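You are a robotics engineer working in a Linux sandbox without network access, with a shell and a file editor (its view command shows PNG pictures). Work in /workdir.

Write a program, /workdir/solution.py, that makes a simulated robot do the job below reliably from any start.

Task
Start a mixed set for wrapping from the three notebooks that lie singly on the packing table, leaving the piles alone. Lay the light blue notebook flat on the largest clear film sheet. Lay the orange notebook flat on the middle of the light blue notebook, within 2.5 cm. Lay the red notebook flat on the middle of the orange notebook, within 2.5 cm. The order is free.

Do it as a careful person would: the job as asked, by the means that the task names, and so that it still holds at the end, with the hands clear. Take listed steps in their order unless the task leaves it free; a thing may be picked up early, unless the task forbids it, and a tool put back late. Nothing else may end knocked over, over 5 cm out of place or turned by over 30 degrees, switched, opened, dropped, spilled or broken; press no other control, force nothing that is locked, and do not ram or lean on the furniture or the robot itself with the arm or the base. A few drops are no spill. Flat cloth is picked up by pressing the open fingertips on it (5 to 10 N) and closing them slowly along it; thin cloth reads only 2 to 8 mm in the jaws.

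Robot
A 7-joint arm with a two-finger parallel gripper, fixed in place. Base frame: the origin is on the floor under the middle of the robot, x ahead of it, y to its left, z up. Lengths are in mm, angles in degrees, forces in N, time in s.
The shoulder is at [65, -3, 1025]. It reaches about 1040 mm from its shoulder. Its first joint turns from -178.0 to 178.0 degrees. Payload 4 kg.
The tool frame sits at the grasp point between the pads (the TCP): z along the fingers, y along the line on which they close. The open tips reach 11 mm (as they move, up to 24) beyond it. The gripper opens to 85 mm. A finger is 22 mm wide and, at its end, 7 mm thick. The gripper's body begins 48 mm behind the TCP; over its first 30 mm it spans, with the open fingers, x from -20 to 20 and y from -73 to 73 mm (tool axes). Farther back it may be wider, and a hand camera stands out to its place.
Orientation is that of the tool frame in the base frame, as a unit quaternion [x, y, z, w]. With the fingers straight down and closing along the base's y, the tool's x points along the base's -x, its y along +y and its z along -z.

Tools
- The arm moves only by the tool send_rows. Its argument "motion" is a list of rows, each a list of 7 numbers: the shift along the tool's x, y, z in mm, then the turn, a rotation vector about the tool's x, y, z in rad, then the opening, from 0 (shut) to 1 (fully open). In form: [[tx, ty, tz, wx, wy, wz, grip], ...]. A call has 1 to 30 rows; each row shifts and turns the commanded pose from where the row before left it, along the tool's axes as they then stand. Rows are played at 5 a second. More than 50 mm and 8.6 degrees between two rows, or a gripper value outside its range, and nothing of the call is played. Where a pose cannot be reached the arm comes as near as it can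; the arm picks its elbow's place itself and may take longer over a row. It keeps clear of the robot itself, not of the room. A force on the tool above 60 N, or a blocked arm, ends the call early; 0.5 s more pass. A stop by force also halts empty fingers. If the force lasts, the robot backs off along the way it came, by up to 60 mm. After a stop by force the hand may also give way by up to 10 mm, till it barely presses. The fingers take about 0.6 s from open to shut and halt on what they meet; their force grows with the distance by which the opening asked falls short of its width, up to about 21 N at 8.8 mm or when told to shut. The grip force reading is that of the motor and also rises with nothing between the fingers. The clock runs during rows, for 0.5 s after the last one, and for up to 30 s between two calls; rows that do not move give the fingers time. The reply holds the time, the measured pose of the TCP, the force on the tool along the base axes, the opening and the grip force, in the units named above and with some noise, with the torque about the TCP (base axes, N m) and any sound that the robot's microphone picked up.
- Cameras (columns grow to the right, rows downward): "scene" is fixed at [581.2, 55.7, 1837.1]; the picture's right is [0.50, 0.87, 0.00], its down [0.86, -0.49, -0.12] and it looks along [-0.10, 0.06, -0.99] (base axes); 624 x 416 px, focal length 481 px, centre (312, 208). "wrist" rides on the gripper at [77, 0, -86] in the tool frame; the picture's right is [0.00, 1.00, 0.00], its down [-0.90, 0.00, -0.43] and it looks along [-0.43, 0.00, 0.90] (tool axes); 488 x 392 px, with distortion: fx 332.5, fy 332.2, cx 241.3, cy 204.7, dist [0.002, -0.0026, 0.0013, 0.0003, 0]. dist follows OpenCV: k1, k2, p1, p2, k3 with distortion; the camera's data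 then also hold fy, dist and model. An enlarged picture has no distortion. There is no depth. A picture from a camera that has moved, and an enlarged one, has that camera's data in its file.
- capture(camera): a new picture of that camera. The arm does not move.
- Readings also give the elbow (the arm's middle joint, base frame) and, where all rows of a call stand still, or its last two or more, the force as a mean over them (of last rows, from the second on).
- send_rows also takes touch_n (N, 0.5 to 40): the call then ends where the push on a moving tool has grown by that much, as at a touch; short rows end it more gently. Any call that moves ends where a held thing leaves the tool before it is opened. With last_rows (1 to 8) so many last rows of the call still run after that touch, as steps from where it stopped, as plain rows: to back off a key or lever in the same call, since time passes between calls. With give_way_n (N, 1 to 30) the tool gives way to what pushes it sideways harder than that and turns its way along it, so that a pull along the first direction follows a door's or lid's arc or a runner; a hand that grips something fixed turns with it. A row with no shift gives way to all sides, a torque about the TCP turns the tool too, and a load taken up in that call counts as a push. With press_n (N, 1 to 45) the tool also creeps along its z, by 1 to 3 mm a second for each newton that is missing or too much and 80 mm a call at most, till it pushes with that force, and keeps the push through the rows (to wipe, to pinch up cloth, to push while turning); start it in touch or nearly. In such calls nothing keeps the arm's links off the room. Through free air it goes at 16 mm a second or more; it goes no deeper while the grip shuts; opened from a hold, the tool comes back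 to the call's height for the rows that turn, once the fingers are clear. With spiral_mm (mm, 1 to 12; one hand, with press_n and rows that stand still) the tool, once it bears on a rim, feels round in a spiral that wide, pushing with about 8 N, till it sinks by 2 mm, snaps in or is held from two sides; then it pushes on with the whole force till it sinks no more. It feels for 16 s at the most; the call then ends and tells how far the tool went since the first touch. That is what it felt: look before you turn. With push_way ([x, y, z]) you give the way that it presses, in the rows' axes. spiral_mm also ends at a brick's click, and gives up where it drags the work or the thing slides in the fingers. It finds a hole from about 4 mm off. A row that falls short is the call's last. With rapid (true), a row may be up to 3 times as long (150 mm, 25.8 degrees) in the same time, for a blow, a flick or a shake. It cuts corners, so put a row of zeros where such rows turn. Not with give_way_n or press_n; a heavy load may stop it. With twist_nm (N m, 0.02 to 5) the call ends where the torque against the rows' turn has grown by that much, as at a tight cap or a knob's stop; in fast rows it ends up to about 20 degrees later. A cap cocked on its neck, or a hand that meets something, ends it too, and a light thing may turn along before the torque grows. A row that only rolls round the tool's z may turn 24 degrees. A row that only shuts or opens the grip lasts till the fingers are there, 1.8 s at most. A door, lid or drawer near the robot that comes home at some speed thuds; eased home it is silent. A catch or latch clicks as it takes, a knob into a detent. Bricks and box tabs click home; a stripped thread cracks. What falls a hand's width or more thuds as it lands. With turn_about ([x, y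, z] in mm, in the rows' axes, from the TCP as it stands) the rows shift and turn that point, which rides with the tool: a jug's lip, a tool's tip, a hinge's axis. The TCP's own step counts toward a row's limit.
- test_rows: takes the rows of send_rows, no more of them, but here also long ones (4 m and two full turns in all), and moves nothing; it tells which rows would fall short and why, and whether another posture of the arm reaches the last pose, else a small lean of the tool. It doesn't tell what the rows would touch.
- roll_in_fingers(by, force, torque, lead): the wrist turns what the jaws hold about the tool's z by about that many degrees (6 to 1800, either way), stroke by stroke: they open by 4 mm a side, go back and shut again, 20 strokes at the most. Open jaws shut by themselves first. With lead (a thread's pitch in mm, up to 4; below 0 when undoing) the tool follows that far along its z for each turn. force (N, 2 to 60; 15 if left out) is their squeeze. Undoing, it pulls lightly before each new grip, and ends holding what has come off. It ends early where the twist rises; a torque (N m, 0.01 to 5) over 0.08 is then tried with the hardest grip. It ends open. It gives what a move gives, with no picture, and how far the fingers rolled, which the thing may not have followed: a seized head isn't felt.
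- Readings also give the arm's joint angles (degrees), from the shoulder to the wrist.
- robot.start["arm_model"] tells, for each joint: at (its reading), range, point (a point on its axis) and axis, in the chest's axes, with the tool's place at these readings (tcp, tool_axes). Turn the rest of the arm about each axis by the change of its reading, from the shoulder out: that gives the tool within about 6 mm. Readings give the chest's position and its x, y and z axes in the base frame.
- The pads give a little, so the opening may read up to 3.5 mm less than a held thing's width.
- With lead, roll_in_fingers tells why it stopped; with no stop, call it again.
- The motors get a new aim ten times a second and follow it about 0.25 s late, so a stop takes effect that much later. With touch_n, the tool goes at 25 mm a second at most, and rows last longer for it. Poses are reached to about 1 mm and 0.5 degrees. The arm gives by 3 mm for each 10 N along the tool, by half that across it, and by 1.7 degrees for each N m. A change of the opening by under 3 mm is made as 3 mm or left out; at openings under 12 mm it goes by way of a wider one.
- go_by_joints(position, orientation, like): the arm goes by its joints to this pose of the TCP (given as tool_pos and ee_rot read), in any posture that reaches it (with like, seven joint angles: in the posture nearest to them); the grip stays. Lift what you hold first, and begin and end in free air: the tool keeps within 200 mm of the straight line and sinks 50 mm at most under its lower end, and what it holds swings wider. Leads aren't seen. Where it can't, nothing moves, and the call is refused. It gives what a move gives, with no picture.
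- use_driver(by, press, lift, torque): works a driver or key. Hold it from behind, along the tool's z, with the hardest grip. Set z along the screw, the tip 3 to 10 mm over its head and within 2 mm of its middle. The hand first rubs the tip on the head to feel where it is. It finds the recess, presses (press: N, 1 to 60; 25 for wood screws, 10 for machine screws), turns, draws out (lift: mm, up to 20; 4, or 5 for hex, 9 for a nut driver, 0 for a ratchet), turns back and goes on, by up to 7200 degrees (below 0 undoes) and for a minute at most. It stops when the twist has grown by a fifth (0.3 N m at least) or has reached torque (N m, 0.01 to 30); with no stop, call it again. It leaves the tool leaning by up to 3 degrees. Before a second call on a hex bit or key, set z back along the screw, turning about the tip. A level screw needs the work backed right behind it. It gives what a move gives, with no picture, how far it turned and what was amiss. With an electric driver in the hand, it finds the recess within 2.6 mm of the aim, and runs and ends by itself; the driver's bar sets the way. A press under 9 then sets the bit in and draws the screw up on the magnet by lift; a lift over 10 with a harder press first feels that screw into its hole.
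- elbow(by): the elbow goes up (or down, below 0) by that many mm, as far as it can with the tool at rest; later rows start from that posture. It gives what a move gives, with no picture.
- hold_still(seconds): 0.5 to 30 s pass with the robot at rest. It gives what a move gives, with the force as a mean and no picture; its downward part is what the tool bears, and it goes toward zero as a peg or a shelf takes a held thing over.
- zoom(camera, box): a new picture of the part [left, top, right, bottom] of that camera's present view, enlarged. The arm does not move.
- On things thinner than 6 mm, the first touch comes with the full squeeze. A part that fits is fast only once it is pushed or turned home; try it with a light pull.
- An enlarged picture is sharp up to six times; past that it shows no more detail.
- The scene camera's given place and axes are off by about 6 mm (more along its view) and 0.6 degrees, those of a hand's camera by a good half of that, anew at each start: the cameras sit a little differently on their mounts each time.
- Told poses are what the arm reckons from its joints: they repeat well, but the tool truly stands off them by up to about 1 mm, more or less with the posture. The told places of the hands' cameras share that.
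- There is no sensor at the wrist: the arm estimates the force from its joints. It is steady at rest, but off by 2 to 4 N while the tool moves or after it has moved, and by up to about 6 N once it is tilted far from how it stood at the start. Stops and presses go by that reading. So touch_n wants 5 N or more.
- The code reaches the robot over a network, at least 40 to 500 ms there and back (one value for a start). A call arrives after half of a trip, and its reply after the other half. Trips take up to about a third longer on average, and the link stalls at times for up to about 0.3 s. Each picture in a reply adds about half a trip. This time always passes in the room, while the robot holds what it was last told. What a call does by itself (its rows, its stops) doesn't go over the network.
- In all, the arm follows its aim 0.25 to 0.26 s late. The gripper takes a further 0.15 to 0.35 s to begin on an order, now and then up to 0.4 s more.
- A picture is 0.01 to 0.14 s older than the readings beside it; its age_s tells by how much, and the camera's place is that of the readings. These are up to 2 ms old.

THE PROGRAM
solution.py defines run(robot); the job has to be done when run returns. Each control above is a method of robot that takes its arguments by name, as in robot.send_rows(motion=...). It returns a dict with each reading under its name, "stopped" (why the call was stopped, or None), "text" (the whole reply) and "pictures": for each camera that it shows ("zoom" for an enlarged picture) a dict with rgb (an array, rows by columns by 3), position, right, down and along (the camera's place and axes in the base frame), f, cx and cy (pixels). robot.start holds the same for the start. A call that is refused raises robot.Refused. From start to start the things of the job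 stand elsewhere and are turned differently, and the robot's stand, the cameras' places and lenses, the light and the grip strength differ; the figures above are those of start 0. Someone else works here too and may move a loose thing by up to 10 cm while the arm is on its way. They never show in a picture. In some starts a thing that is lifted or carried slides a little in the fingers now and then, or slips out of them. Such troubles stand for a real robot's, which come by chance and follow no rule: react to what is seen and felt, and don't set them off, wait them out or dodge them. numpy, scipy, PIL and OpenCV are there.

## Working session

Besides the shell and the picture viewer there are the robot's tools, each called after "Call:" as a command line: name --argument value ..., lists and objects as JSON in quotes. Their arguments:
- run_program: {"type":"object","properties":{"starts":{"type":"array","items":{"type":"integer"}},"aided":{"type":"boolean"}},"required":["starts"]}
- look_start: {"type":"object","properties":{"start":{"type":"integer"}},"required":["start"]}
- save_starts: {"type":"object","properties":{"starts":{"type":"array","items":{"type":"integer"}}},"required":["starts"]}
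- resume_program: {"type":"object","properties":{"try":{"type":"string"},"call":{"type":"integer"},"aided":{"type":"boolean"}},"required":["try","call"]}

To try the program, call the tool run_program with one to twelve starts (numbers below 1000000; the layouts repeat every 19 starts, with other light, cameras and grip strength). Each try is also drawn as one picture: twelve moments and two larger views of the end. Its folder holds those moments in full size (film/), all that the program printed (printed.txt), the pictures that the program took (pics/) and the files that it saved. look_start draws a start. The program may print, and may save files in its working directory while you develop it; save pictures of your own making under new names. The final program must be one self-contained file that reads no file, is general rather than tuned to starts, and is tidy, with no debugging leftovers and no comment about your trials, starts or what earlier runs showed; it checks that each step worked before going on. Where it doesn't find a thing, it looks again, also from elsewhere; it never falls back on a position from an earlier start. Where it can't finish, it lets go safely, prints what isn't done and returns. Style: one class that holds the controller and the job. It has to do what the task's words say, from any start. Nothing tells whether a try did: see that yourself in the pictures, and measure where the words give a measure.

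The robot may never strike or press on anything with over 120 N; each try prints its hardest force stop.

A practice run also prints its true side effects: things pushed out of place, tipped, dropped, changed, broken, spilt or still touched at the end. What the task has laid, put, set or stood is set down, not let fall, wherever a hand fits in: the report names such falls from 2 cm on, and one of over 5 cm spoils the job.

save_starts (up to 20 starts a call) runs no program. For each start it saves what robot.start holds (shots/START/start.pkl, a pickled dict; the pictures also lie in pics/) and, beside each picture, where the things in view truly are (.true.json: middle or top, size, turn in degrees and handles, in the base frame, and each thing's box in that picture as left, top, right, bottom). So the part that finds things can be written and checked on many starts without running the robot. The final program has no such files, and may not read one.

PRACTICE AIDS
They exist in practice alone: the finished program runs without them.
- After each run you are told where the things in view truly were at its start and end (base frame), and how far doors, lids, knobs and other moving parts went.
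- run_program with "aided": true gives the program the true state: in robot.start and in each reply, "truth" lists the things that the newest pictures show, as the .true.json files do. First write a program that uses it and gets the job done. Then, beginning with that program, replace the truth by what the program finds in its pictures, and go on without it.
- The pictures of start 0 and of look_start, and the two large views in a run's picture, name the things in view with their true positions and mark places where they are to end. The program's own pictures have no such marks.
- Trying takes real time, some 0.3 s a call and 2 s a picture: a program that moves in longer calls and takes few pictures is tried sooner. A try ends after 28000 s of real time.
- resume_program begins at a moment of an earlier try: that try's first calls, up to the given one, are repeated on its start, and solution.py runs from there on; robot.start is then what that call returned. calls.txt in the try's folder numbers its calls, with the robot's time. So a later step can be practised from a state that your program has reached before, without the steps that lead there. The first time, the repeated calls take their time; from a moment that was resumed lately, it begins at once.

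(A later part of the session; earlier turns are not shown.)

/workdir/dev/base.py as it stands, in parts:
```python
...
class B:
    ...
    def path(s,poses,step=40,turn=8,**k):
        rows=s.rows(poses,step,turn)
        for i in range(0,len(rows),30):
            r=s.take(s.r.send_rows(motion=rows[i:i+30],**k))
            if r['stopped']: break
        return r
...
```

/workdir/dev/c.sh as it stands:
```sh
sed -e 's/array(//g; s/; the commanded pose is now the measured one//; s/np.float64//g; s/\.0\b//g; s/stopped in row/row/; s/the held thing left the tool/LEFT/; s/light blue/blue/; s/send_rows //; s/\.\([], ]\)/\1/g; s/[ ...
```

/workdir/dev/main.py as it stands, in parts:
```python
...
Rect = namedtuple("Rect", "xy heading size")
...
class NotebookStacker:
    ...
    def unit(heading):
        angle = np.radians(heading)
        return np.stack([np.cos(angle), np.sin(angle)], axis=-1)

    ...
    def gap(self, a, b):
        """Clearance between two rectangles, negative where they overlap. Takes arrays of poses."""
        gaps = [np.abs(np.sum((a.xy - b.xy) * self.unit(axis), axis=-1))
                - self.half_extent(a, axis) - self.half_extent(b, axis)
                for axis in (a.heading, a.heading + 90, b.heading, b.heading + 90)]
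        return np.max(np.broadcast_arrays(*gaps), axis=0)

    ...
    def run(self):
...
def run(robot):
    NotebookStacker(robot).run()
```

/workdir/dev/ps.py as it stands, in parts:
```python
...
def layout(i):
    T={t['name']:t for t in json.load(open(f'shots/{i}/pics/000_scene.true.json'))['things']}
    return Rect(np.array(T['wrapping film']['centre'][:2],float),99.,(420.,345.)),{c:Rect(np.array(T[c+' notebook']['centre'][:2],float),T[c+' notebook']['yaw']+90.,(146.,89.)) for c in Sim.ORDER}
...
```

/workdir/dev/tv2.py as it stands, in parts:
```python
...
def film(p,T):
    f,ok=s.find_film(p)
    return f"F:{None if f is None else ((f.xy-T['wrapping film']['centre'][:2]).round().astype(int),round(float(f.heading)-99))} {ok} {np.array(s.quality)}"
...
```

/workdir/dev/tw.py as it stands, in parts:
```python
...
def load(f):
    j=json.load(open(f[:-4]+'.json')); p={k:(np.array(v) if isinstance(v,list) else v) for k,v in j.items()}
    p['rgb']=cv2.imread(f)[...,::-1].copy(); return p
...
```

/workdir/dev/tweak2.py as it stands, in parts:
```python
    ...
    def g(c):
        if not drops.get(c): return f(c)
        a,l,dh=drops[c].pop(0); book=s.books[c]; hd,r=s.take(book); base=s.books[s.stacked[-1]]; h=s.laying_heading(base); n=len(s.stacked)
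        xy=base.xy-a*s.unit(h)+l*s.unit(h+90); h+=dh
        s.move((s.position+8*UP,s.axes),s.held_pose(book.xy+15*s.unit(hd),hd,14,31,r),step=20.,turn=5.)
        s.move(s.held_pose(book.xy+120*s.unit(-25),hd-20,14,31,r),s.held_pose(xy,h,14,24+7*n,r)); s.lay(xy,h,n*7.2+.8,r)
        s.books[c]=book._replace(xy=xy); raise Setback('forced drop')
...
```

```bash
cd /workdir && sed -n 520,1100p dev/main.py
```

```text
    def sample_paths(self, keys, count):
        """Poses along paths of two legs each; keys is [path, start | corner | end, x | y | heading]."""
        share = np.linspace(0, 1, count)[1:, None]
        return np.concatenate([keys[:, leg, None] + share * (keys[:, leg + 1] - keys[:, leg])[:, None]
                               for leg in (0, 1)], axis=1)

    def path_costs(self, book, keys, obstacles):
        """Length of each path, more where it passes close to things; infinite where it is blocked."""
        legs = np.diff(keys, axis=1)
        lengths, turns = np.linalg.norm(legs[..., :2], axis=-1), np.abs(legs[..., 2])
        costs = lengths.sum(axis=1) + (turns ** 2 / (lengths + 1)).sum(axis=1) * 5
        costs[(turns > 0.4 * lengths + 1).any(axis=1)] = np.inf     # the fingertips would slip round
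        for obstacle in obstacles:
            free = np.flatnonzero(np.isfinite(costs))
            poses = self.sample_paths(keys[free], 20)
            gaps = self.gap(Rect(poses[..., :2], poses[..., 2], self.OUTLINE), obstacle)
            needed = min(12.0, self.gap(self.outline(book), obstacle) - 0.5)
            costs[free] += np.where(gaps.min(axis=1) < needed, np.inf, 8 * np.maximum(30 - gaps, 0).mean(axis=1))
        return costs

    def open_spots(self):
        """Places on the working part of the table where a notebook may lie or pass."""
        spots = self.on_table(*np.meshgrid(np.arange(90.0, 361, 30), np.arange(60.0, 691, 30))).reshape(-1, 2)
        return spots[np.linalg.norm(spots - self.SHOULDER[:2], axis=1) < 830]

    def plan_to_edge(self, book, obstacles):
        """Key poses that slide a notebook to overhang the front edge end on, or None."""
        turn = self.wrap(self.edge_heading - book.heading, 180)
        stations = self.on_table(np.full_like(self.STATIONS, self.STATION_DEPTH), self.STATIONS)
        keys = np.array([[[*book.xy, book.heading], [*corner, book.heading + share * turn],
                          [*station, book.heading + turn]]
                         for station in stations for corner in [(book.xy + station) / 2, *self.open_spots()]
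                         for share in ((0, 0.25, 0.5, 0.75, 1) if abs(turn) > 10 else (0.5,))])
        costs = self.path_costs(book, keys, obstacles) + 0.6 * np.abs(keys[:, 2, 1] - 470)
        return keys[costs.argmin()] if np.isfinite(costs.min()) else None

    def plan_out_of_way(self, book, obstacles, lane):
        """Key poses that slide a notebook clear of the rectangles in lane, or None."""
        spots = self.open_spots()
        parked = Rect(spots[:, None], book.heading, self.OUTLINE)
        clear = spots[self.gap(parked, lane).min(axis=1) > 35]
        near = spots[np.linalg.norm(spots - book.xy, axis=1) < 200]
        keys = np.array([[[*xy, book.heading] for xy in (book.xy, corner, spot)]
                         for spot in clear for corner in [(book.xy + spot) / 2, *near]]).reshape(-1, 3, 3)
        costs = self.path_costs(book, keys, obstacles)
        return keys[costs.argmin()] if np.isfinite(costs).any() else None

    def first_slide(self, colour, movable, lane=None):
        """The notebook to slide, and its key poses, so that this one gets to the edge or out of a lane.

        That is another one of the movable notebooks where it blocks the way. None if nothing helps.
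        """
        book = self.books[colour]
        for ignoring in [[]] + [[name] for name in movable] + [movable] * (len(movable) > 1):
            obstacles = self.obstacles(colour, ignoring)
            keys = self.plan_to_edge(book, obstacles) if lane is None else self.plan_out_of_way(book, obstacles, lane)
            if keys is None:
                continue
            if not ignoring:
                return colour, keys
            poses = self.sample_paths(keys[None], 20)[0]
            way = Rect(poses[:, :2], poses[:, 2], self.OUTLINE)
            for name in ignoring:
                if self.gap(way, self.outline(self.books[name])).min() < 12:
                    slide = self.first_slide(name, [other for other in movable if other != name], way)
                    if slide is not None:
                        return slide
        return None

    def obstacles(self, colour, ignoring=()):
        return [self.film] + [self.outline(book) for name, book in self.books.items()
                              if name != colour and name not in ignoring]

    def fingers_behind(self, book, heading):
        """The room that the fingertips need on the table to push a notebook along a heading."""
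        behind = self.half_extent(self.outline(book), heading) + 23
        return Rect(book.xy - behind * self.unit(heading), heading, (24.0, 86.0))

    def push_poses(self, book, heading, distance, z, brisk=False):
        """Opening and tool poses, behind a notebook's edge and at the end of a push; or None."""
        lengthwise = abs(self.wrap(heading - book.heading, 180)) < 45
        opening, half = (50.0, self.COVER[0] / 2) if lengthwise else (70.0, self.COVER[1] / 2 + 2)
        run_up = 22 + (-distance - 22) % self.BRISK_STEP if brisk else 14.0     # brisk: whole rows
        outward = abs(self.wrap(heading - self.bearing(book.xy)))
        for facing, front in ((heading, 2 * self.FINGER_HALF_WIDTH), (heading + 180, 0.0))[::1 if outward < 90 else -1]:
            poses = [self.fingertip_pose(book.xy + (travel - half - front) * self.unit(heading), z, facing, opening)
                     for travel in (-run_up, distance)]
            if None in poses or abs(self.wrap(facing - self.bearing(book.xy))) > 140:
                continue
            if front == 0 or all(axes[2, 0] < 0.15 for _, axes in poses):
                return opening, poses
        return None

    def plan_off_film(self, colour):
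        """The first of at most two straight pushes that leave a notebook on the bare table, or None."""
        book = self.books[colour]
        others = {name: self.outline(other) for name, other in self.books.items() if name != colour}

        def cost_of(start, heading, distance):
            if self.push_poses(start, heading, distance, self.table_z) is None:
                return np.inf
            way = np.linspace(0, distance, 12)[:, None] * self.unit(heading)
            cost = distance + 60
            for name, other in others.items():
                gaps = self.gap(Rect(start.xy + way, start.heading, self.OUTLINE), other)
                if gaps.min() < min(6.0, gaps[0] - 0.5):
                    cost += np.inf if name in self.stacked else 300 - 10 * gaps.min()
                if self.gap(self.fingers_behind(start, heading), other) < 0 and gaps[0] > -20:
                    cost = np.inf
            return cost if 75 < self.depth(start.xy + way[-1]) < 385 else np.inf

        def last_push(start, heading):
            distances = np.arange(20.0, 480.0, 10.0)
            ends = Rect(start.xy + distances[:, None] * self.unit(heading), start.heading, self.OUTLINE)
            free = (ends.xy - self.film.xy) @ self.unit(self.edge_heading + 90) > 150
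            free &= self.gap(ends, self.film) > 14
            distance = distances[free.argmax()]
            return (cost_of(start, heading, distance) if free.any() else np.inf), heading, distance

        headings = book.heading + np.arange(0, 360, 90)
        plans = [last_push(book, heading) for heading in headings]
        for heading in headings:
            for distance in np.arange(30.0, 211.0, 30.0):
                first = cost_of(book, heading, distance)
                if first < min(plans)[0]:
                    moved = book._replace(xy=book.xy + distance * self.unit(heading))
                    plans.append((first + min(last_push(moved, heading + side)[0] for side in (90, -90)),
                                  heading, distance))
        cost, heading, distance = min(plans)
        return (heading, distance) if np.isfinite(cost) else None

    # ------------------------------------------------------------------ handling

    def push(self, colour, heading, distance, layers_below=0, brisk=False):
        """Pushes a notebook by its edge with both fingertips, which puts no load on what is under it.

        A brisk push leaves a notebook underneath behind, where a slow one would take it along.
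        """
        floor = self.table_z + layers_below * self.THICKNESS
        plan = self.push_poses(self.books[colour], heading, distance, floor, brisk)
        if plan is None:
            raise Setback(f"the {colour} notebook cannot be pushed from that side")
        opening, (start, end) = plan
        if layers_below:
            self.travel((start[0] + 55 * UP, start[1]), opening)
            self.move((start[0] + 14 * UP, start[1]), step=16.0)
            clearance = 3.0
            if self.feel((start[0][2] + clearance - self.position[2]) * UP):
                raise Setback("something is in the way of the fingers")
        else:
            clearance = self.touch_down(start, opening, margin=16.0) + 2.5
            self.shift(7 * UP)
            self.move((start[0] + clearance * UP, start[1]), step=8.0)
        self.move((end[0] + clearance * UP, end[1]), step=self.BRISK_STEP + 1.5 if brisk else 12.0)
        self.books[colour] = self.books[colour]._replace(xy=self.books[colour].xy + distance * self.unit(heading))
        self.shift(np.append(-6 * self.unit(heading), 0))

    def drag_poses(self, path, z, pressed_end):
        """Opening and tool poses that keep both fingertips on a notebook along a path, or None.

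        Within reach they press on the end that finally points along the heading pressed_end.
        """
        side = 1 if abs(self.wrap(path[-1, 2] - pressed_end)) < 90 else -1
        for offset in side * np.array([48.0, 0.0, -48.0]):
            spots, choices = path[:, :2] + offset * self.unit(path[:, 2]), []
            for across in np.arange(-180, 180, 15):     # the tool's heading against the notebook's long side
                facings = path[:, 2] + across
                twist = np.abs(self.wrap(facings - [self.bearing(xy) for xy in spots]))
                cosine, sine = np.maximum(np.abs(self.unit(across)), 0.01)
                room = min((self.COVER[1] / 2 - 14 - self.FINGER_HALF_WIDTH * sine) / cosine,
                           (self.COVER[0] / 2 - 3 - abs(offset) - self.FINGER_HALF_WIDTH * cosine) / sine)
                opening = min(2 * (room - self.FINGER_THICKNESS), 60.0)
                poses = [self.fingertip_pose(xy - self.FINGER_HALF_WIDTH * self.unit(facing), z, facing, opening)
                         for xy, facing in zip(spots, facings)]
                if opening > 34 and twist.max() < 120 and None not in poses:
                    lean = np.degrees(np.arcsin(max(axes[2, 0] for _, axes in poses)))
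                    if lean < 35 or offset * side < 0:
                        choices.append((lean + 0.15 * twist.mean() - opening, opening, poses))
            if choices:
                return min(choices, key=lambda choice: choice[0])[1:]
        return None

    def touch_cover(self, colour, pose, opening):
        """Sets the fingertips on a notebook, makes sure that it is still there, and learns the table's height."""
        book, margin = self.books[colour], 12.0 if self.touched_heights else 18.0
        higher = self.touch_down(pose, opening, margin)
        top = self.table_z + self.THICKNESS + higher
        seen, favour, _, _ = self.fit_cover(self.capture("wrist"), colour, book.xy, top, about=book.heading)
        if favour < 0.1 or not self.same_place(seen, book, 14, 8):
            if not self.same_place(self.locate(colour)[0], book, 8, 5):
                raise Setback(f"the {colour} notebook was no longer under the fingers")
            self.touch_down(pose, opening, margin)
        elif not self.touched_heights or abs(higher) < 4:
            self.touched_heights.append(self.table_z + higher)
            self.table_z = float(np.median(self.touched_heights))

    def drag(self, colour, keys, pressed_end):
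        """Presses two fingertips on a notebook on the bare table and slides it through the key poses."""
        path = [keys[0]]
        for start, end in zip(keys, keys[1:]):
            path += list(np.linspace(start, end, 2 + int(np.linalg.norm(end[:2] - start[:2]) / 18))[1:])
        plan = self.drag_poses(np.array(path), self.table_z + self.THICKNESS, pressed_end)
        if plan is None:
            raise Setback(f"the {colour} notebook is out of reach")
        opening, poses = plan
        self.touch_cover(colour, poses[0], opening)

        def press(rows):
            self.play(rows, press_n=10, push_way=(self.axes.T @ -UP).tolist())

        press([[0, 0, 0, 0, 0, 0, opening / self.FULL_OPENING]] * 3)
        rows = self.rows_through(poses[1:], start=poses[0])
        for part in np.array_split(rows, int(np.ceil(len(rows) / 12))):
            press(part.tolist())
        self.books[colour] = Rect(keys[-1, :2], keys[-1, 2], self.COVER)
        self.play(self.rows_through([(self.position + 25 * UP, self.axes)], 9.0), parting=True)

    def lined_up(self, book, slack):
        """Whether a notebook lies end on to that part of the front edge where the hand can take it."""
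        along = book.xy @ self.unit(self.edge_heading + 90)
        return (abs(self.wrap(book.heading - self.edge_heading, 180)) < 10
                and self.STATIONS[0] - slack < along < self.STATIONS[-1] + slack)

    def overhangs(self, book):
        return self.lined_up(book, 20) and 12 < self.depth(book.xy) < self.STATION_DEPTH + 11

    def overlaps_film(self, colour):
        return self.gap(self.outline(self.books[colour]), self.film) < -8

    def clear_from_film(self, colour):
        """Pushes a notebook off the film, or draws it out if it has slid under the film's rim.

        Dragging would take along a film that lies under the notebook; pushing, one that lies over it.
        """
        self.locate_film()
        book, picture = self.locate(colour)
        film, at_rim = self.film, self.point_inset(book.xy, self.film) < 0
        if not self.overlaps_film(colour):
            return None
        if at_rim and any(self.point_inset(corner, film) > -10 for corner in self.hidden_corners(picture, colour)):
            return self.draw_from_under_film(colour)
        push = self.plan_off_film(colour)
        if push is None:
            raise Setback(f"there is no way to push the {colour} notebook off the film")
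        heading, distance = push
        if at_rim and distance > self.SHORT_PUSH:
            self.push(colour, heading, self.SHORT_PUSH)
            expected, distance = self.books[colour], distance - self.SHORT_PUSH
            self.locate_film()
            book, _ = self.locate(colour)
            if (self.film.xy - film.xy) @ self.unit(heading) > 8:
                return self.draw_from_under_film(colour)
            if not self.same_place(book, expected, 15, 10):
                return None
        return self.push(colour, heading, distance)

    def draw_from_under_film(self, colour):
        book = self.books[colour]
        keys = self.plan_out_of_way(book, self.obstacles(colour), self.film)
        if keys is None:
            raise Setback(f"there is no way to draw the {colour} notebook from under the film")
        free_end = min(book.heading, book.heading + 180,
                       key=lambda end: self.point_inset(book.xy + 48 * self.unit(end), self.film))
        self.drag(colour, keys, free_end)

    def bring_to_edge(self, colour):
        """Slides a notebook to the front edge, or first another one out of its way."""
        book, outward = self.books[colour], self.edge_heading + 180
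        rest = self.depth(book.xy) - self.STATION_DEPTH
        if (self.lined_up(book, 50) and 11 <= rest < 83 and self.push_poses(book, outward, rest, self.table_z)
                and all(self.gap(self.fingers_behind(book, outward), other) > 0 for other in self.obstacles(colour))):
            return self.push(colour, outward, rest)
        slide = self.first_slide(colour, self.singles(colour))
        if slide is None:
            raise Setback(f"there is no free way to the table's edge for the {colour} notebook")
        name, keys = slide
        if self.overlaps_film(name):
            self.clear_from_film(name)
        else:
            self.drag(name, keys, self.edge_heading)    # the unloaded outer end passes over any seam
        if name != colour:
            self.locate(name)

    def take(self, book):
        """Grips the overhang by its faces; returns the heading and how deep the pads hold it."""
        skew = self.wrap(book.heading - self.edge_heading, 180)
        heading, opening = self.edge_heading + skew, self.SIDE_OPENING
        along = np.append(self.unit(heading), 0)
        reach_in = (self.COVER[0] / 2 - self.depth(book.xy) / np.cos(np.radians(skew))
                    - self.FINGER_HALF_WIDTH * abs(np.tan(np.radians(skew))) - 8)
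        reach_in = min(reach_in, 36.0)
        end = np.append(book.xy, self.table_z + self.THICKNESS / 2 + 0.5) - self.COVER[0] / 2 * along
        before = end - (self.tip_length(opening) + 14) * along
        axes = self.level(heading)
        self.move((before + 110 * UP, axes, opening), step=45.0, turn=8.0)
        self.move((before, axes), step=30.0)
        if self.feel(end + (reach_in - self.tip_length(self.THICKNESS)) * along - self.position, step=5.0):
            self.shift(-5 * along)
        reach_in = (self.position - end) @ along + self.tip_length(self.THICKNESS)
        if reach_in > 20:
            self.set_opening(0.0)
            self.holding = 3.5 < self.reply["width"] < 12
        if not self.holding:
            self.set_opening(opening)
            self.move((before, axes), step=15.0)
            raise Setback("the grip missed the notebook")
        return heading, reach_in

    def held_pose(self, xy, heading, pitch, height, reach_in):
        """The tool's pose with the held notebook's far edge this high over where it would lie at xy."""
        axes = self.level(heading, pitch)
        far_edge = np.append(xy + self.COVER[0] / 2 * self.unit(heading), self.table_z + height)
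        length = self.COVER[0] - reach_in + self.tip_length(self.THICKNESS)
        return far_edge - length * axes[:, 2] + self.THICKNESS / 2 * axes[:, 1], axes

    def laying_heading(self, base):
        """In line with what the notebook is laid on, as far as the arm has room for that."""
        middle = self.edge_heading - 70
        return middle + np.clip(self.wrap(base.heading - middle, 180), -25, 25)

    def held_middle(self, reach_in):
        """Where the middle of the held notebook's cover is, if it has not slid in the fingers."""
        ahead = self.COVER[0] / 2 - reach_in + self.tip_length(self.THICKNESS)
        return self.position + ahead * self.axes[:, 2] + self.THICKNESS / 2 * self.axes[:, 1]

    def sight_landing(self, colour, base, reach_in):
        """Where to aim the held notebook and how deep it is held now, by a picture from overhead.

        The camera's own error is the same for it and the stack, so it drops out of the way between them.
        """
        picture, middle, normal = self.capture("scene"), self.held_middle(reach_in), self.axes[:, 1]
        held, favour, against, _ = self.fit_cover(picture, colour, middle[:2], middle[2], slope=-normal[:2] / normal[2])
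        top = self.table_z + len(self.stacked) * self.THICKNESS
        seen = self.find_book(picture, self.stacked[-1], top, base.xy, least_seen=0.7)
        if seen is None:
            return base, reach_in
        if not self.same_place(seen, base, 30, 15):
            base = self.books[self.stacked[-1]] = seen
        if favour < 0.55 or against > 0.12:
            return base, reach_in
        slide = (held.xy - middle[:2]) - (seen.xy - base.xy)
        outward = np.clip(slide @ self.axes[:2, 2], 0, reach_in - 12)
        return base._replace(xy=base.xy - slide + outward * self.axes[:2, 2]), reach_in - outward

    def carry_and_lay(self, colour):
        """Takes a notebook that overhangs the edge and lays it on the film or on the stack."""
        book, layers = self.books[colour], len(self.stacked)
        base = self.books[self.stacked[-1]] if layers else self.film
        heading, reach_in = self.take(book)
        laying = self.laying_heading(base)

        def over(xy, facing, notebooks):
            height = self.CARRY_GAP + notebooks * self.THICKNESS
            return self.held_pose(xy, facing, self.CARRY_PITCH, height, reach_in)

        try:
            self.move((self.position + 8 * UP, self.axes), over(book.xy + 15 * self.unit(heading), heading, 1),
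                      step=20.0, turn=5.0)
            self.move(over(book.xy + 120 * self.unit(self.edge_heading - 25), heading - 20, 1),
                      over(base.xy - 175 * self.unit(laying), laying, layers))
            if layers:
                base, reach_in = self.sight_landing(colour, base, reach_in)
                laying = self.laying_heading(base)
            aim = base.xy - self.LAYING_CREEP * self.unit(laying)
            self.move(over(aim, laying, layers), step=30.0)
            self.lay(aim, laying, layers * self.THICKNESS + 0.8, reach_in)
        except Setback:
            self.books[colour] = book._replace(xy=self.held_middle(reach_in)[:2])
            raise
        self.books[colour] = Rect(base.xy, laying, self.COVER)

    def lay(self, xy, heading, height, reach_in):
        """Sets the far edge down, lowers the near edge on the lower finger, and draws that out."""
        length, along, opening = self.COVER[0], np.append(self.unit(heading), 0), self.SIDE_OPENING
        far_edge = np.append(xy, self.table_z + height) + length / 2 * along

        def bearing_it(pitch, lift):
            axes = self.level(heading, pitch)
            near_edge = far_edge - np.sqrt(length ** 2 - lift ** 2) * along + lift * UP
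            return near_edge - (self.tip_length(opening) - reach_in) * axes[:, 2] + opening / 2 * axes[:, 1], axes

        first = (self.LANDING_PITCH, length * self.unit(self.LANDING_PITCH)[1] - (opening - self.THICKNESS) / 2)
        last = (self.PARTING_PITCH, 2.5 + self.unit(self.PARTING_PITCH) @ (self.FINGER_THICKNESS, reach_in))
        self.move(self.held_pose(xy, heading, self.LANDING_PITCH, height, reach_in), step=7.0, turn=1.2)
        self.holding = False
        self.set_opening(opening)
        self.move(*[bearing_it(*key) for key in np.linspace(first, last, 7)[1:]])
        self.play(self.rows_through([(self.position - (reach_in + 22) * along, self.axes)], 5.0), parting=True)

    # ------------------------------------------------------------------ the job

    def centre_on(self, colour, base, layers, longest=np.inf):
        """Pushes a notebook that lies flat on its base one step towards the base's middle."""
        book = self.books[colour]
        headings = book.heading + np.arange(0, 360, 90)
        errors = self.unit(headings) @ (base.xy - book.xy)
        for index in np.argsort(-errors)[:2]:
            heading, distance = headings[index], min(errors[index], longest)
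            if distance > 3 and self.push_poses(book, heading, distance, self.table_z, brisk=True):
                return self.push(colour, heading, distance, layers, brisk=True)
        raise Setback(f"the {colour} notebook cannot be pushed to the middle")

    def push_off_stack(self, colour, base, layers):
        """Pushes a notebook that leans on the stack down from it; pushed up, it would shove the stack."""
        book, distances, pushes = self.books[colour], np.arange(10.0, 250.0, 5.0), []
        for heading in book.heading + np.arange(0, 360, 90):
            ends = book._replace(xy=book.xy + distances[:, None] * self.unit(heading))
            distance = distances[np.argmax(self.gap(ends, base) > 12)]
            from_above = self.point_inset(book.xy - self.half_extent(book, heading) * self.unit(heading), base) > -15
            if self.push_poses(book, heading, distance, self.table_z, brisk=True):
                pushes.append((distance + 100 * (not from_above), heading, distance))
        if not pushes:
            raise Setback(f"the {colour} notebook cannot be pushed off the stack")
        self.push(colour, *min(pushes)[1:], layers, brisk=True)

    def finish_layer(self, colour):
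        """Counts a notebook as laid, or first pushes the stack a short way towards the film's middle.

        Once the film has shifted, anywhere on it will do, lest it be pushed out of its place.
        """
        book = self.books[colour]
        self.locate_film()
        on_film = self.inset(book, self.film) > 10
        shifted = np.linalg.norm(self.film.xy - self.film_home) > 15
        if np.linalg.norm(self.film.xy - book.xy) < self.FILM_TOLERANCE or (on_film and shifted):
            self.stacked.append(colour)
        elif self.stacked or on_film:
            self.centre_on(colour, self.film, 0, longest=self.SHORT_PUSH)
            way = self.books[colour].xy - book.xy
            for name in self.stacked:
                self.books[name] = self.books[name]._replace(xy=self.books[name].xy + way)

    def advance(self):
        """Looks at the next notebook of the stack and does the one step that it needs."""
        layers = len(self.stacked)
        colour = self.ORDER[layers]
        known = self.books.get(colour)
        if known is None or (self.gap(known, self.film) > 0 and not self.overhangs(known)):
            self.check_others(colour)
        book, picture = self.locate(colour)

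        if layers and np.linalg.norm(book.xy - self.books[self.stacked[-1]].xy) < 220:
            base = self.locate_covered(self.stacked[-1], book, picture)
            if np.linalg.norm(book.xy - base.xy) < self.STACK_TOLERANCE:
                if layers > 1:
                    bottom = self.locate_covered(self.stacked[0], base, picture)
                    if np.linalg.norm(base.xy - bottom.xy) > self.STACK_TOLERANCE + 2:
                        return self.centre_on(self.stacked[-1], bottom, 1)
                return self.finish_layer(colour)
            if self.point_inset(book.xy, base) > 12:
                return self.centre_on(colour, base, layers)
            if self.gap(book, base) < -6:
                return self.push_off_stack(colour, base, layers)
        if not layers and self.inset(book, self.film) > 10:
            return self.finish_layer(colour)

        if self.overlaps_film(colour):
            self.clear_from_film(colour)
        elif self.overhangs(book):
            self.carry_and_lay(colour)
        else:
            self.bring_to_edge(colour)

    def withdraw(self):
        """Lets go of what is held, low over the table, and lifts the hand clear."""
        if self.holding:
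            heading = np.degrees(np.arctan2(self.axes[1, 2], self.axes[0, 2]))
            xy = self.position[:2] + 60 * self.unit(heading)
            under = sum(np.linalg.norm(self.books[name].xy - xy) < 150 for name in self.stacked)
            if self.depth(xy) < 130:
                xy = xy + (130 - self.depth(xy)) * self.unit(self.edge_heading)
                self.move(self.held_pose(xy, heading, self.LANDING_PITCH, 25.0, 34.0), step=20.0)
            self.lay(xy, heading, under * self.THICKNESS + 0.8, 34.0)
        if abs(self.axes[2, 1]) > 0.5 and self.position[2] < self.table_z + 25:
            self.set_opening(self.SIDE_OPENING)
            self.shift(-45 * self.axes[:, 2], step=15.0)
        self.rise()

    def run(self):
        setbacks = 0
        for _ in range(self.MOST_STEPS):
            try:
                self.withdraw()
                if len(self.stacked) == len(self.ORDER) or setbacks >= self.MOST_SETBACKS_IN_A_ROW:
                    break
                if self.edge_offset is None:
                    self.locate_edge()
                if self.film is None:
                    self.locate_film()
                    self.film_home = self.film.xy
                self.advance()
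                setbacks = 0
            except (Setback, self.robot.Refused) as setback:
                print("setback:", setback)
                setbacks += 1
        missing = self.ORDER[len(self.stacked):]
        print("Not laid in place: " + ", ".join(missing) if missing else "The notebooks are stacked on the film.")


def run(robot):
    NotebookStacker(robot).run()
```

```bash
cd /workdir && for d in runs/02[3-9]_* runs/03*; do if [ -f $d/log.txt ]; then t=$(sh dev/c.sh $d/log.txt | grep -c " take "); l=$(sh dev/c.sh $d/log.txt | grep " lay " | wc -l); h=$(sh dev/c.sh $d/log.txt | grep "in hand" | awk '{printf "%d/%d ", $6-$9, $5}'); echo "$d takes $t lays $l slides: $h"; fi; done; cat dev/aid.py | head -80; cat dev/tweak2.py
```

```text
runs/023_start1 takes 3 lays 3 slides: -2/0 -3/0 -3/1 
runs/023_start3 takes 4 lays 3 slides: 0/1 -3/1 -2/0 
runs/023_start43 takes 3 lays 3 slides: 0/-1 0/0 -1/0 
runs/023_start44 takes 3 lays 3 slides: -1/0 0/0 1/0 
runs/023_start45 takes 3 lays 3 slides: 14/0 3/0 2/1 
runs/023_start46 takes 4 lays 3 slides: 4/0 11/-1 5/-1 
runs/023_start48 takes 4 lays 3 slides: 6/0 0/1 5/1 
runs/023_start49 takes 3 lays 3 slides: 2/1 2/1 3/2 
runs/023_start50 takes 3 lays 3 slides: -5/0 -5/-1 -5/0 
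runs/023_start51 takes 3 lays 3 slides: 3/1 4/0 4/1 
runs/023_start52 takes 7 lays 3 slides: -5/0 -3/0 -4/0 
runs/023_start55 takes 0 lays 0 slides: 
runs/024_start44 takes 7 lays 3 slides: -2/0 1/0 -1/1 
runs/025_start55 takes 4 lays 3 slides: 4/-1 9/-1 12/-1 
runs/025_start66 takes 3 lays 3 slides: 2/-1 7/0 7/0 
runs/026_start76 takes 5 lays 3 slides: 3/0 4/0 2/-1 
runs/026_start77 takes 3 lays 3 slides: -2/0 -5/0 -4/-1 
runs/026_start78 takes 3 lays 3 slides: -3/-1 -3/-1 -4/0 
runs/026_start79 takes 3 lays 3 slides: -2/-1 -5/0 -6/0 
runs/026_start80 takes 3 lays 3 slides: 4/-2 3/-1 1/-1 
runs/026_start81 takes 3 lays 3 slides: 4/1 6/0 5/0 
runs/026_start83 takes 3 lays 3 slides: -1/-1 -4/0 -4/0 
runs/026_start90 takes 3 lays 3 slides: 0/-1 0/0 0/-1 
runs/026_start91 takes 3 lays 3 slides: 6/0 2/1 2/0 
runs/026_start92 takes 4 lays 3 slides: -1/-1 -1/-2 0/-1 
runs/026_start93 takes 7 lays 3 slides: 1/1 1/0 1/0 
runs/026_start94 takes 5 lays 3 slides: 9/-1 -2/0 5/0 
runs/027_start101 takes 3 lays 3 slides: 0/0 -1/1 -2/1 
runs/027_start103 takes 3 lays 3 slides: 1/0 2/0 1/0 
runs/027_start104 takes 3 lays 3 slides: -2/0 -2/-2 -3/-1 
runs/027_start105 takes 3 lays 3 slides: -4/-1 -4/0 -4/-1 
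runs/027_start106 takes 2 lays 0 slides: 
runs/027_start107 takes 3 lays 3 slides: 1/0 -3/1 -5/1 
runs/027_start108 takes 3 lays 3 slides: 4/0 7/0 1/1 
runs/027_start111 takes 3 lays 3 slides: 3/0 2/1 3/0 
runs/030_start106 takes 3 lays 3 slides: 4/0 0/0 -1/0 
runs/030_start108 takes 3 lays 3 slides: 10/0 2/-1 3/1 
runs/031_start106 takes 5 lays 3 slides: 7/0 -1/0 1/1 
runs/032_start120 takes 3 lays 3 slides: 2/-1 1/0 1/0 
runs/032_start121 takes 3 lays 3 slides: 2/0 0/0 1/0 
runs/032_start122 takes 3 lays 3 slides: 6/-1 6/0 3/0 
runs/032_start123 takes 4 lays 1 slides: 7/-1 
runs/032_start126 takes 3 lays 3 slides: 11/0 2/1 -3/0 
runs/032_start129 takes 4 lays 2 slides: 3/-1 3/-1 
runs/033_start123 takes 3 lays 2 slides: -1/0 1/-1 
runs/034_start123 takes 0 lays 0 slides: 
runs/035_start133 takes 7 lays 3 slides: -4/0 5/0 -1/-1 
runs/035_start139 takes 1 lays 0 slides: 
runs/035_start145 takes 7 lays 6 slides: -6/-1 -5/-1 -4/0 -7/-1 -5/1 -6/1 
runs/036_start135 takes 3 lays 1 slides: 32/-2 
runs/036_start139 takes 7 lays 3 slides: 25/-1 -1/-1 0/1 
runs/036_start140 takes 7 lays 2 slides: -3/-1 -2/0 
runs/037_start135 takes 5 lays 3 slides: 1/0 -1/-1 7/0 
runs/037_start139 takes 13 lays 5 slides: 9/1 2/1 -1/0 31/-11 0/0 
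runs/037_start140 takes 8 lays 5 slides: -1/0 4/0 6/-1 -2/1 1/0 
runs/037_start142 takes 5 lays 3 slides: 9/0 6/-1 1/0 


import time as _t
def run(robot):
    S=NotebookStacker; log=open('log.txt','w'); s=S(robot); truth={}
    np.set_printoptions(precision=0,suppress=True,linewidth=200)
    def P(*a): print(f"[{s.reply['time']:.0f}]",*a,file=log,flush=True)
    def T(n):
        t=truth.get(n+' notebook'); return t and (t['centre'],t['yaw'],t['tilt'])
    class W:
        def __getattr__(_,n):
            f=getattr(robot,n)
            if n in('Refused','start'): return f
            def g(**k):
                r=f(**k)
                for t in r.get('truth') or []: truth[t['name']]=t
                if r['stopped'] and 'as much' not in r['stopped']: P('  STOP',n,r['stopped'],r['tool_pos'],r['width'],r['wrist_force'])
                if 'short' in r['text'] or 'sound' in r['text']: P('  TEXT',r['text'].split('chest axes')[-1][40:],r['joint angles'])
                return r
            return g
    s.robot=W()
    def wrap(name,fmt):
        f=getattr(s,name)
        def g(*a,**k):
            try: r=f(*a,**k)
            except Exception as e: P(name,'FAILED',repr(e)); raise
            P(name,fmt(a,r)); return r
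        setattr(s,name,g)
    wrap('locate',lambda a,r:(a[0],r[0].xy,round(float(r[0].heading)),T(a[0])))
    wrap('locate_edge',lambda a,r:(float(s.edge_heading),round(s.edge_offset)))
    wrap('locate_film',lambda a,r:(s.film.xy,float(s.film.heading),(truth.get('wrapping film') or {}).get('centre')))
    wrap('drag',lambda a,r:(a[0],a[1].round().astype(int).tolist(),round(s.opening),round(s.table_z,1)))
    wrap('push',lambda a,r:(a[0],[round(float(v)) for v in a[1:]]))
    wrap('take',lambda a,r:(np.array(r),s.reply['width'],s.reply['joint angles']))
    wrap('lay',lambda a,r:(a[0],round(a[1]),s.reply['joint angles']))
    wrap('locate_covered',lambda a,r:(a[0],r.xy,round(float(r.heading)),T(a[0])))
    wrap('sight_landing',lambda a,r:(a[1].xy,round(a[2]),'->',r[0].xy,round(r[1]),T(s.stacked[-1])))
    wrap('touch_down',lambda a,r:(round(s.table_z+r,1),'lean',round(np.degrees(np.arcsin(s.axes[2,0]))),'w',round(a[1])))
    lay=s.lay
    def lay2(xy,h,z,d):
        if 'truth' in robot.start:
            s.capture('wrist'); c=S.ORDER[len(s.stacked)]; t=truth[c+' notebook']
            P('  in hand',s.axes.T@(np.array(t['centre'])-s.position),'expected z',round(73-d+24.7),'yaw',round(s.wrap(t['yaw']+90-h,180)),s.reply['width'])
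        return lay(xy,h,z,d)
    s.lay=lay2
    if 'TWEAK' in globals(): TWEAK(s)
    s.run()

def TWEAK(s):
    f=s.carry_and_lay; drops=DROPS[int(abs(s.position[0])+abs(s.position[1]))%len(DROPS)]; print(drops)
    def g(c):
        if not drops.get(c): return f(c)
        a,l,dh=drops[c].pop(0); book=s.books[c]; hd,r=s.take(book); base=s.books[s.stacked[-1]]; h=s.laying_heading(base); n=len(s.stacked)
        xy=base.xy-a*s.unit(h)+l*s.unit(h+90); h+=dh
        s.move((s.position+8*UP,s.axes),s.held_pose(book.xy+15*s.unit(hd),hd,14,31,r),step=20.,turn=5.)
        s.move(s.held_pose(book.xy+120*s.unit(-25),hd-20,14,31,r),s.held_pose(xy,h,14,24+7*n,r)); s.lay(xy,h,n*7.2+.8,r)
        s.books[c]=book._replace(xy=xy); raise Setback('forced drop')
    s.carry_and_lay=g
```

```bash
cd /workdir; ls runs/037_start139; cat runs/037_start139/printed.txt | head -60
```

```text
calls.txt
film
film.png
log.txt
pics
printed.txt
solution.py
{'orange': [(62, 10, -8)], 'red': [(58, -6, 6), (140, 0, 0)]}
setback: forced drop
setback: the notebook left the fingers
setback: the notebook left the fingers
setback: forced drop
setback: there is no way to push the red notebook off the film
setback: there is no way to push the red notebook off the film
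setback: there is no way to push the red notebook off the film
setback: stopped in row 3: the held thing left the tool; the commanded pose is now the measured one
setback: the notebook left the fingers
setback: the notebook left the fingers
setback: the notebook left the fingers
setback: the notebook left the fingers
setback: the notebook left the fingers
setback: the notebook left the fingers
setback: the arm fell short of its pose
The notebooks are stacked on the film.
```

```bash
cd /workdir && cat dev/ps.py && ls shots/0 shots/0/pics && python3 -c "
import json,glob
f=glob.glob('shots/0/pics/*scene*.true.json')[0]
d=json.load(open(f))
for t in (d if isinstance(d,list) else d['things']): print({k:t[k] for k in t if k!='box'})
"
```

```text
import sys,json,time,io,contextlib,numpy as np
sys.path.insert(0,'dev'); from main import *
from multiprocessing import Pool
np.set_printoptions(precision=0,suppress=True,linewidth=200)
class R:
    start={'tool_pos':[0,0,0],'ee_rot':[0,1,0,0]}
    class Refused(Exception): pass
class Sim(NotebookStacker):
    def __init__(s,film,books,rng,slip):
        super().__init__(R); s.film=film; s.film_home=film.xy; s.books=books; s.edge_offset=film.xy[0]-240.7; s.ev=[]; s.rng=rng; s.slip=slip; s.warn=[]
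    def withdraw(s): pass
    def locate_film(s): pass
    def check_others(s,c): pass
    def locate(s,c): return s.books[c],None
    def locate_covered(s,c,u,p): return s.books[c]
    def hidden_corners(s,p,c): return [s.film.xy] if s.rng.random()<.3 else []
    def drag(s,c,keys,e):
        path=[keys[0]]
        for a,b in zip(keys,keys[1:]): path+=list(np.linspace(a,b,2+int(np.linalg.norm(b[:2]-a[:2])/18))[1:])
        if s.drag_poses(np.array(path),767,e) is None: s.ev.append(('unreach',c,keys.round().tolist())); raise Setback('reach')
        s.ev.append(('drag',c,keys.round().astype(int).tolist())); s.books[c]=Rect(keys[-1,:2]+s.rng.normal(0,2,2),keys[-1,2]+s.rng.normal(0,1),s.COVER)
    def push(s,c,h,d,l=0,brisk=False):
        b=s.books[c]
        if s.push_poses(b,h,d,760+7*l,brisk) is None: s.ev.append(('unreach push',c)); raise Setback('reach')
        s.ev.append(('push',c,round(h),round(d)))
        for n,o in s.books.items():
            if n!=c and not brisk:
                if s.gap(s.fingers_behind(b,h),o)<-2: s.warn.append('fingers on '+n)
                g=s.gap(Rect(b.xy+np.linspace(0,d,20)[:,None]*s.unit(h),b.heading,s.COVER),o)
                if g.min()<min(-3,g[0]-1): s.warn.append('bump '+n)
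        s.books[c]=b._replace(xy=b.xy+d*s.unit(h)+s.rng.normal(0,2,2))
    def carry_and_lay(s,c):
        b=s.books[c]; base=s.books[s.stacked[-1]] if s.stacked else s.film; h=s.laying_heading(base)
        if s.rng.random()<s.slip:
            P=np.array([[*b.xy,0],[*(b.xy+120*s.unit(-25)),-20],[*(base.xy-175*s.unit(h)),h],[*base.xy,h]]); t=s.rng.uniform(.3,3)
            p=np.array([np.interp(t,range(4),P[:,k]) for k in range(3)]); p[:2]+=s.rng.uniform(10,50)*s.unit(p[2])+s.rng.normal(0,10,2)
            s.books[c]=Rect(p[:2],p[2]+s.rng.normal(0,8),s.COVER); s.ev.append(('slip',c,p.round().tolist())); raise Setback('slip')
        s.ev.append(('lay',c)); s.books[c]=Rect(base.xy,h,s.COVER)
def layout(i):
    T={t['name']:t for t in json.load(open(f'shots/{i}/pics/000_scene.true.json'))['things']}
    return Rect(np.array(T['wrapping film']['centre'][:2],float),99.,(420.,345.)),{c:Rect(np.array(T[c+' notebook']['centre'][:2],float),T[c+' notebook']['yaw']+90.,(146.,89.)) for c in Sim.ORDER}
def one(seed):
    rng=np.random.default_rng(seed); film,books=layout(seed%19); g=NotebookStacker(R); g.edge_offset=film.xy[0]-240.7
    for c in books: books[c]=books[c]._replace(xy=books[c].xy+rng.normal(0,3,2))
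    if seed>=19:
        c=rng.choice(Sim.ORDER)
        for _ in range(100):
            n=books[c]._replace(xy=books[c].xy+rng.uniform(40,100)*g.unit(rng.uniform(0,360)))
            if g.depth(n.xy)>60 and all(g.gap(n,o)>5 for k,o in books.items() if k!=c) and (g.gap(n,film)>0 or rng.random()<.3): books[c]=n; break
    init={c:(b.xy.round(),round(b.heading)) for c,b in books.items()}
    s=Sim(film,books,rng,0.3 if seed>=19 else 0); o=io.StringIO(); t=time.time()
    with contextlib.redirect_stdout(o): s.run()
    return seed,len(s.stacked)==3,s.ev,s.warn,init,o.getvalue().splitlines()[-2:],time.time()-t,film.xy
if __name__=='__main__':
    a,b=int(sys.argv[1]),int(sys.argv[2])
    with Pool() as p: res=p.map(one,range(a,b),1)
    print('ok',sum(r[1] for r in res),'of',len(res),'max steps',max(len(r[2]) for r in res),'max t',round(max(r[6] for r in res)),'warn',sum(bool(r[3]) for r in res))
    n=0
    for r in res:
        if (not r[1] or r[3] or len(r[2])>30) and n<int(sys.argv[3]): n+=1; print(r[0],r[1],r[3],r[7],r[4],list(dict.fromkeys(map(str,r[2])))[-3:],r[5][0][:60] if not r[1] else '')
shots/0:
pics
start.pkl

shots/0/pics:
000_scene.json
000_scene.png
000_scene.true.json
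000_wrist.json
000_wrist.png
000_wrist.true.json
{'name': 'light blue notebook', 'centre': [562.0, 105.0, 763.0], 'size': [94.0, 146.0, 7.0], 'yaw': 171.0, 'tilt': 0, 'foot_top_z': [760.0, 767.0]}
{'name': 'wrapping film', 'centre': [625.0, -208.0, 760.0], 'corners': [[828.0, -388.0, 760.0], [763.0, 26.0, 760.0], [422.0, -28.0, 760.0], [487.0, -442.0, 760.0]], 'top_z': 760.0, 'own_corners': [[422.0, -28.0, 760.0], [487.0, -442.0, 760.0], [828.0, -388.0, 760.0], [763.0, 26.0, 760.0]], 'lies_open': 1.0}
{'name': 'orange notebook', 'centre': [662.0, 342.0, 764.0], 'size': [94.0, 146.0, 7.0], 'yaw': -90.0, 'tilt': 0, 'foot_top_z': [760.0, 767.0]}
{'name': 'red notebook', 'centre': [645.0, 590.0, 764.0], 'size': [94.0, 146.0, 7.0], 'yaw': -90.0, 'tilt': 0, 'foot_top_z': [760.0, 767.0]}
```

```bash
cd /workdir && cat > dev/ps2.py <<'EOF'
import sys,numpy as np
sys.path.insert(0,'dev'); from ps import *
def two(seed):
    rng=np.random.default_rng(seed); film,books=layout(seed%19); g=NotebookStacker(R); g.edge_offset=film.xy[0]-240.7
    base=Rect(film.xy+rng.uniform(-25,25,2),-81+rng.normal(0,4),(146.,89.))
    wide=len(sys.argv)>4
    while True:
        n=Rect(base.xy+rng.uniform(80,230)*g.unit(99+(rng.uniform(-180,180) if wide else rng.normal(0,22))),-70+rng.normal(0,60 if wide else 18),(146.,89.))
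        if -6<g.gap(n,base)<70 and g.gap(n,books['red'])>0: break
    books['light blue']=base; books['orange']=n
    init={c:(b.xy.round(),round(b.heading)) for c,b in books.items()}
    s=Sim(film,books,rng,0); s.stacked=['light blue']; o=io.StringIO()
    with contextlib.redirect_stdout(o): s.run()
    return seed,len(s.stacked)==3,s.ev,s.warn,init,o.getvalue().splitlines()[-2:],round(float(g.gap(n,base))),film.xy
if __name__=='__main__':
    a,b=int(sys.argv[1]),int(sys.argv[2])
    with Pool() as p: res=p.map(two,range(a,b),1)
    print('ok',sum(r[1] for r in res),'of',len(res),'max steps',max(len(r[2]) for r in res),'warn',sum(bool(r[3]) for r in res))
    n=0
    for r in res:
        if (not r[1] or r[3] or len(r[2])>30) and n<int(sys.argv[3]): n+=1; print(r[0],r[1],r[3],'gap',r[6],r[7],r[4]['light blue'],r[4]['orange'],list(dict.fromkeys(map(str,r[2])))[-3:],r[5][0][:60] if not r[1] else '')
EOF
nproc; time python3 dev/ps2.py 0 150 14; time python3 dev/ps2.py 200 300 10 wide
```

```text
2
ok 146 of 150 max steps 7 warn 0
29 False [] gap 9 [ 675. -208.] (array([ 653., -208.]), -82) (array([ 529., -174.]), -65) [] setback: there is no way to push the orange notebook off the
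42 False [] gap 26 [ 675. -208.] (array([ 689., -211.]), -78) (array([792., -58.]), -93) [] setback: there is no way to push the orange notebook off the
62 False [] gap 9 [ 625. -258.] (array([ 630., -246.]), -83) (array([ 723., -119.]), -91) [] setback: there is no way to push the orange notebook off the
96 False [] gap -4 [ 575. -208.] (array([ 586., -196.]), -84) (array([587., -43.]), -40) [] setback: there is no way to push the orange notebook off the
ok 47 of 100 max steps 7 warn 0
201 False [] gap 39 [ 625. -258.] (array([ 650., -256.]), -89) (array([ 486., -213.]), -53) [] setback: there is no way to push the orange notebook off the
205 False [] gap 19 [ 625. -158.] (array([ 645., -172.]), -73) (array([ 545., -280.]), -89) [] setback: there is no way to push the orange notebook off the
206 False [] gap 42 [ 725. -208.] (array([ 743., -214.]), -75) (array([ 878., -379.]), -23) [] setback: there is no way to push the orange notebook off the
207 False [] gap 25 [ 675. -258.] (array([ 664., -258.]), -80) (array([ 521., -344.]), -26) [] setback: there is no way to push the orange notebook off the
210 False [] gap 18 [ 575. -208.] (array([ 586., -199.]), -79) (array([ 630., -366.]), -30) [] setback: there is no way to push the orange notebook off the
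211 False [] gap 34 [ 675. -158.] (array([ 672., -164.]), -85) (array([815., -61.]), -174) [] setback: there is no way to push the orange notebook off the
212 False [] gap 52 [ 675. -208.] (array([ 679., -218.]), -76) (array([ 519., -325.]), -127) [] setback: there is no way to push the orange notebook off the
215 False [] gap 13 [ 625. -158.] (array([ 646., -181.]), -82) (array([ 760., -185.]), -73) [] setback: there is no way to push the orange notebook off the
216 False [] gap 19 [ 625. -208.] (array([ 646., -196.]), -76) (array([ 487., -139.]), -160) [] setback: there is no way to push the orange notebook off the
218 False [] gap 55 [ 725. -258.] (array([ 749., -253.]), -78) (array([ 910., -323.]), -79) ["('unreach', 'orange', [[910.0, -323.0, -79.0], [877.0, -72.0, -79.0], [844.0, 180.0, -79.0]])"] setback: there is no way to push the orange notebook off the
real	1m44.671s
user	2m41.490s
sys	0m1.677s

real	1m7.212s
user	1m52.802s
sys	0m0.791s
```

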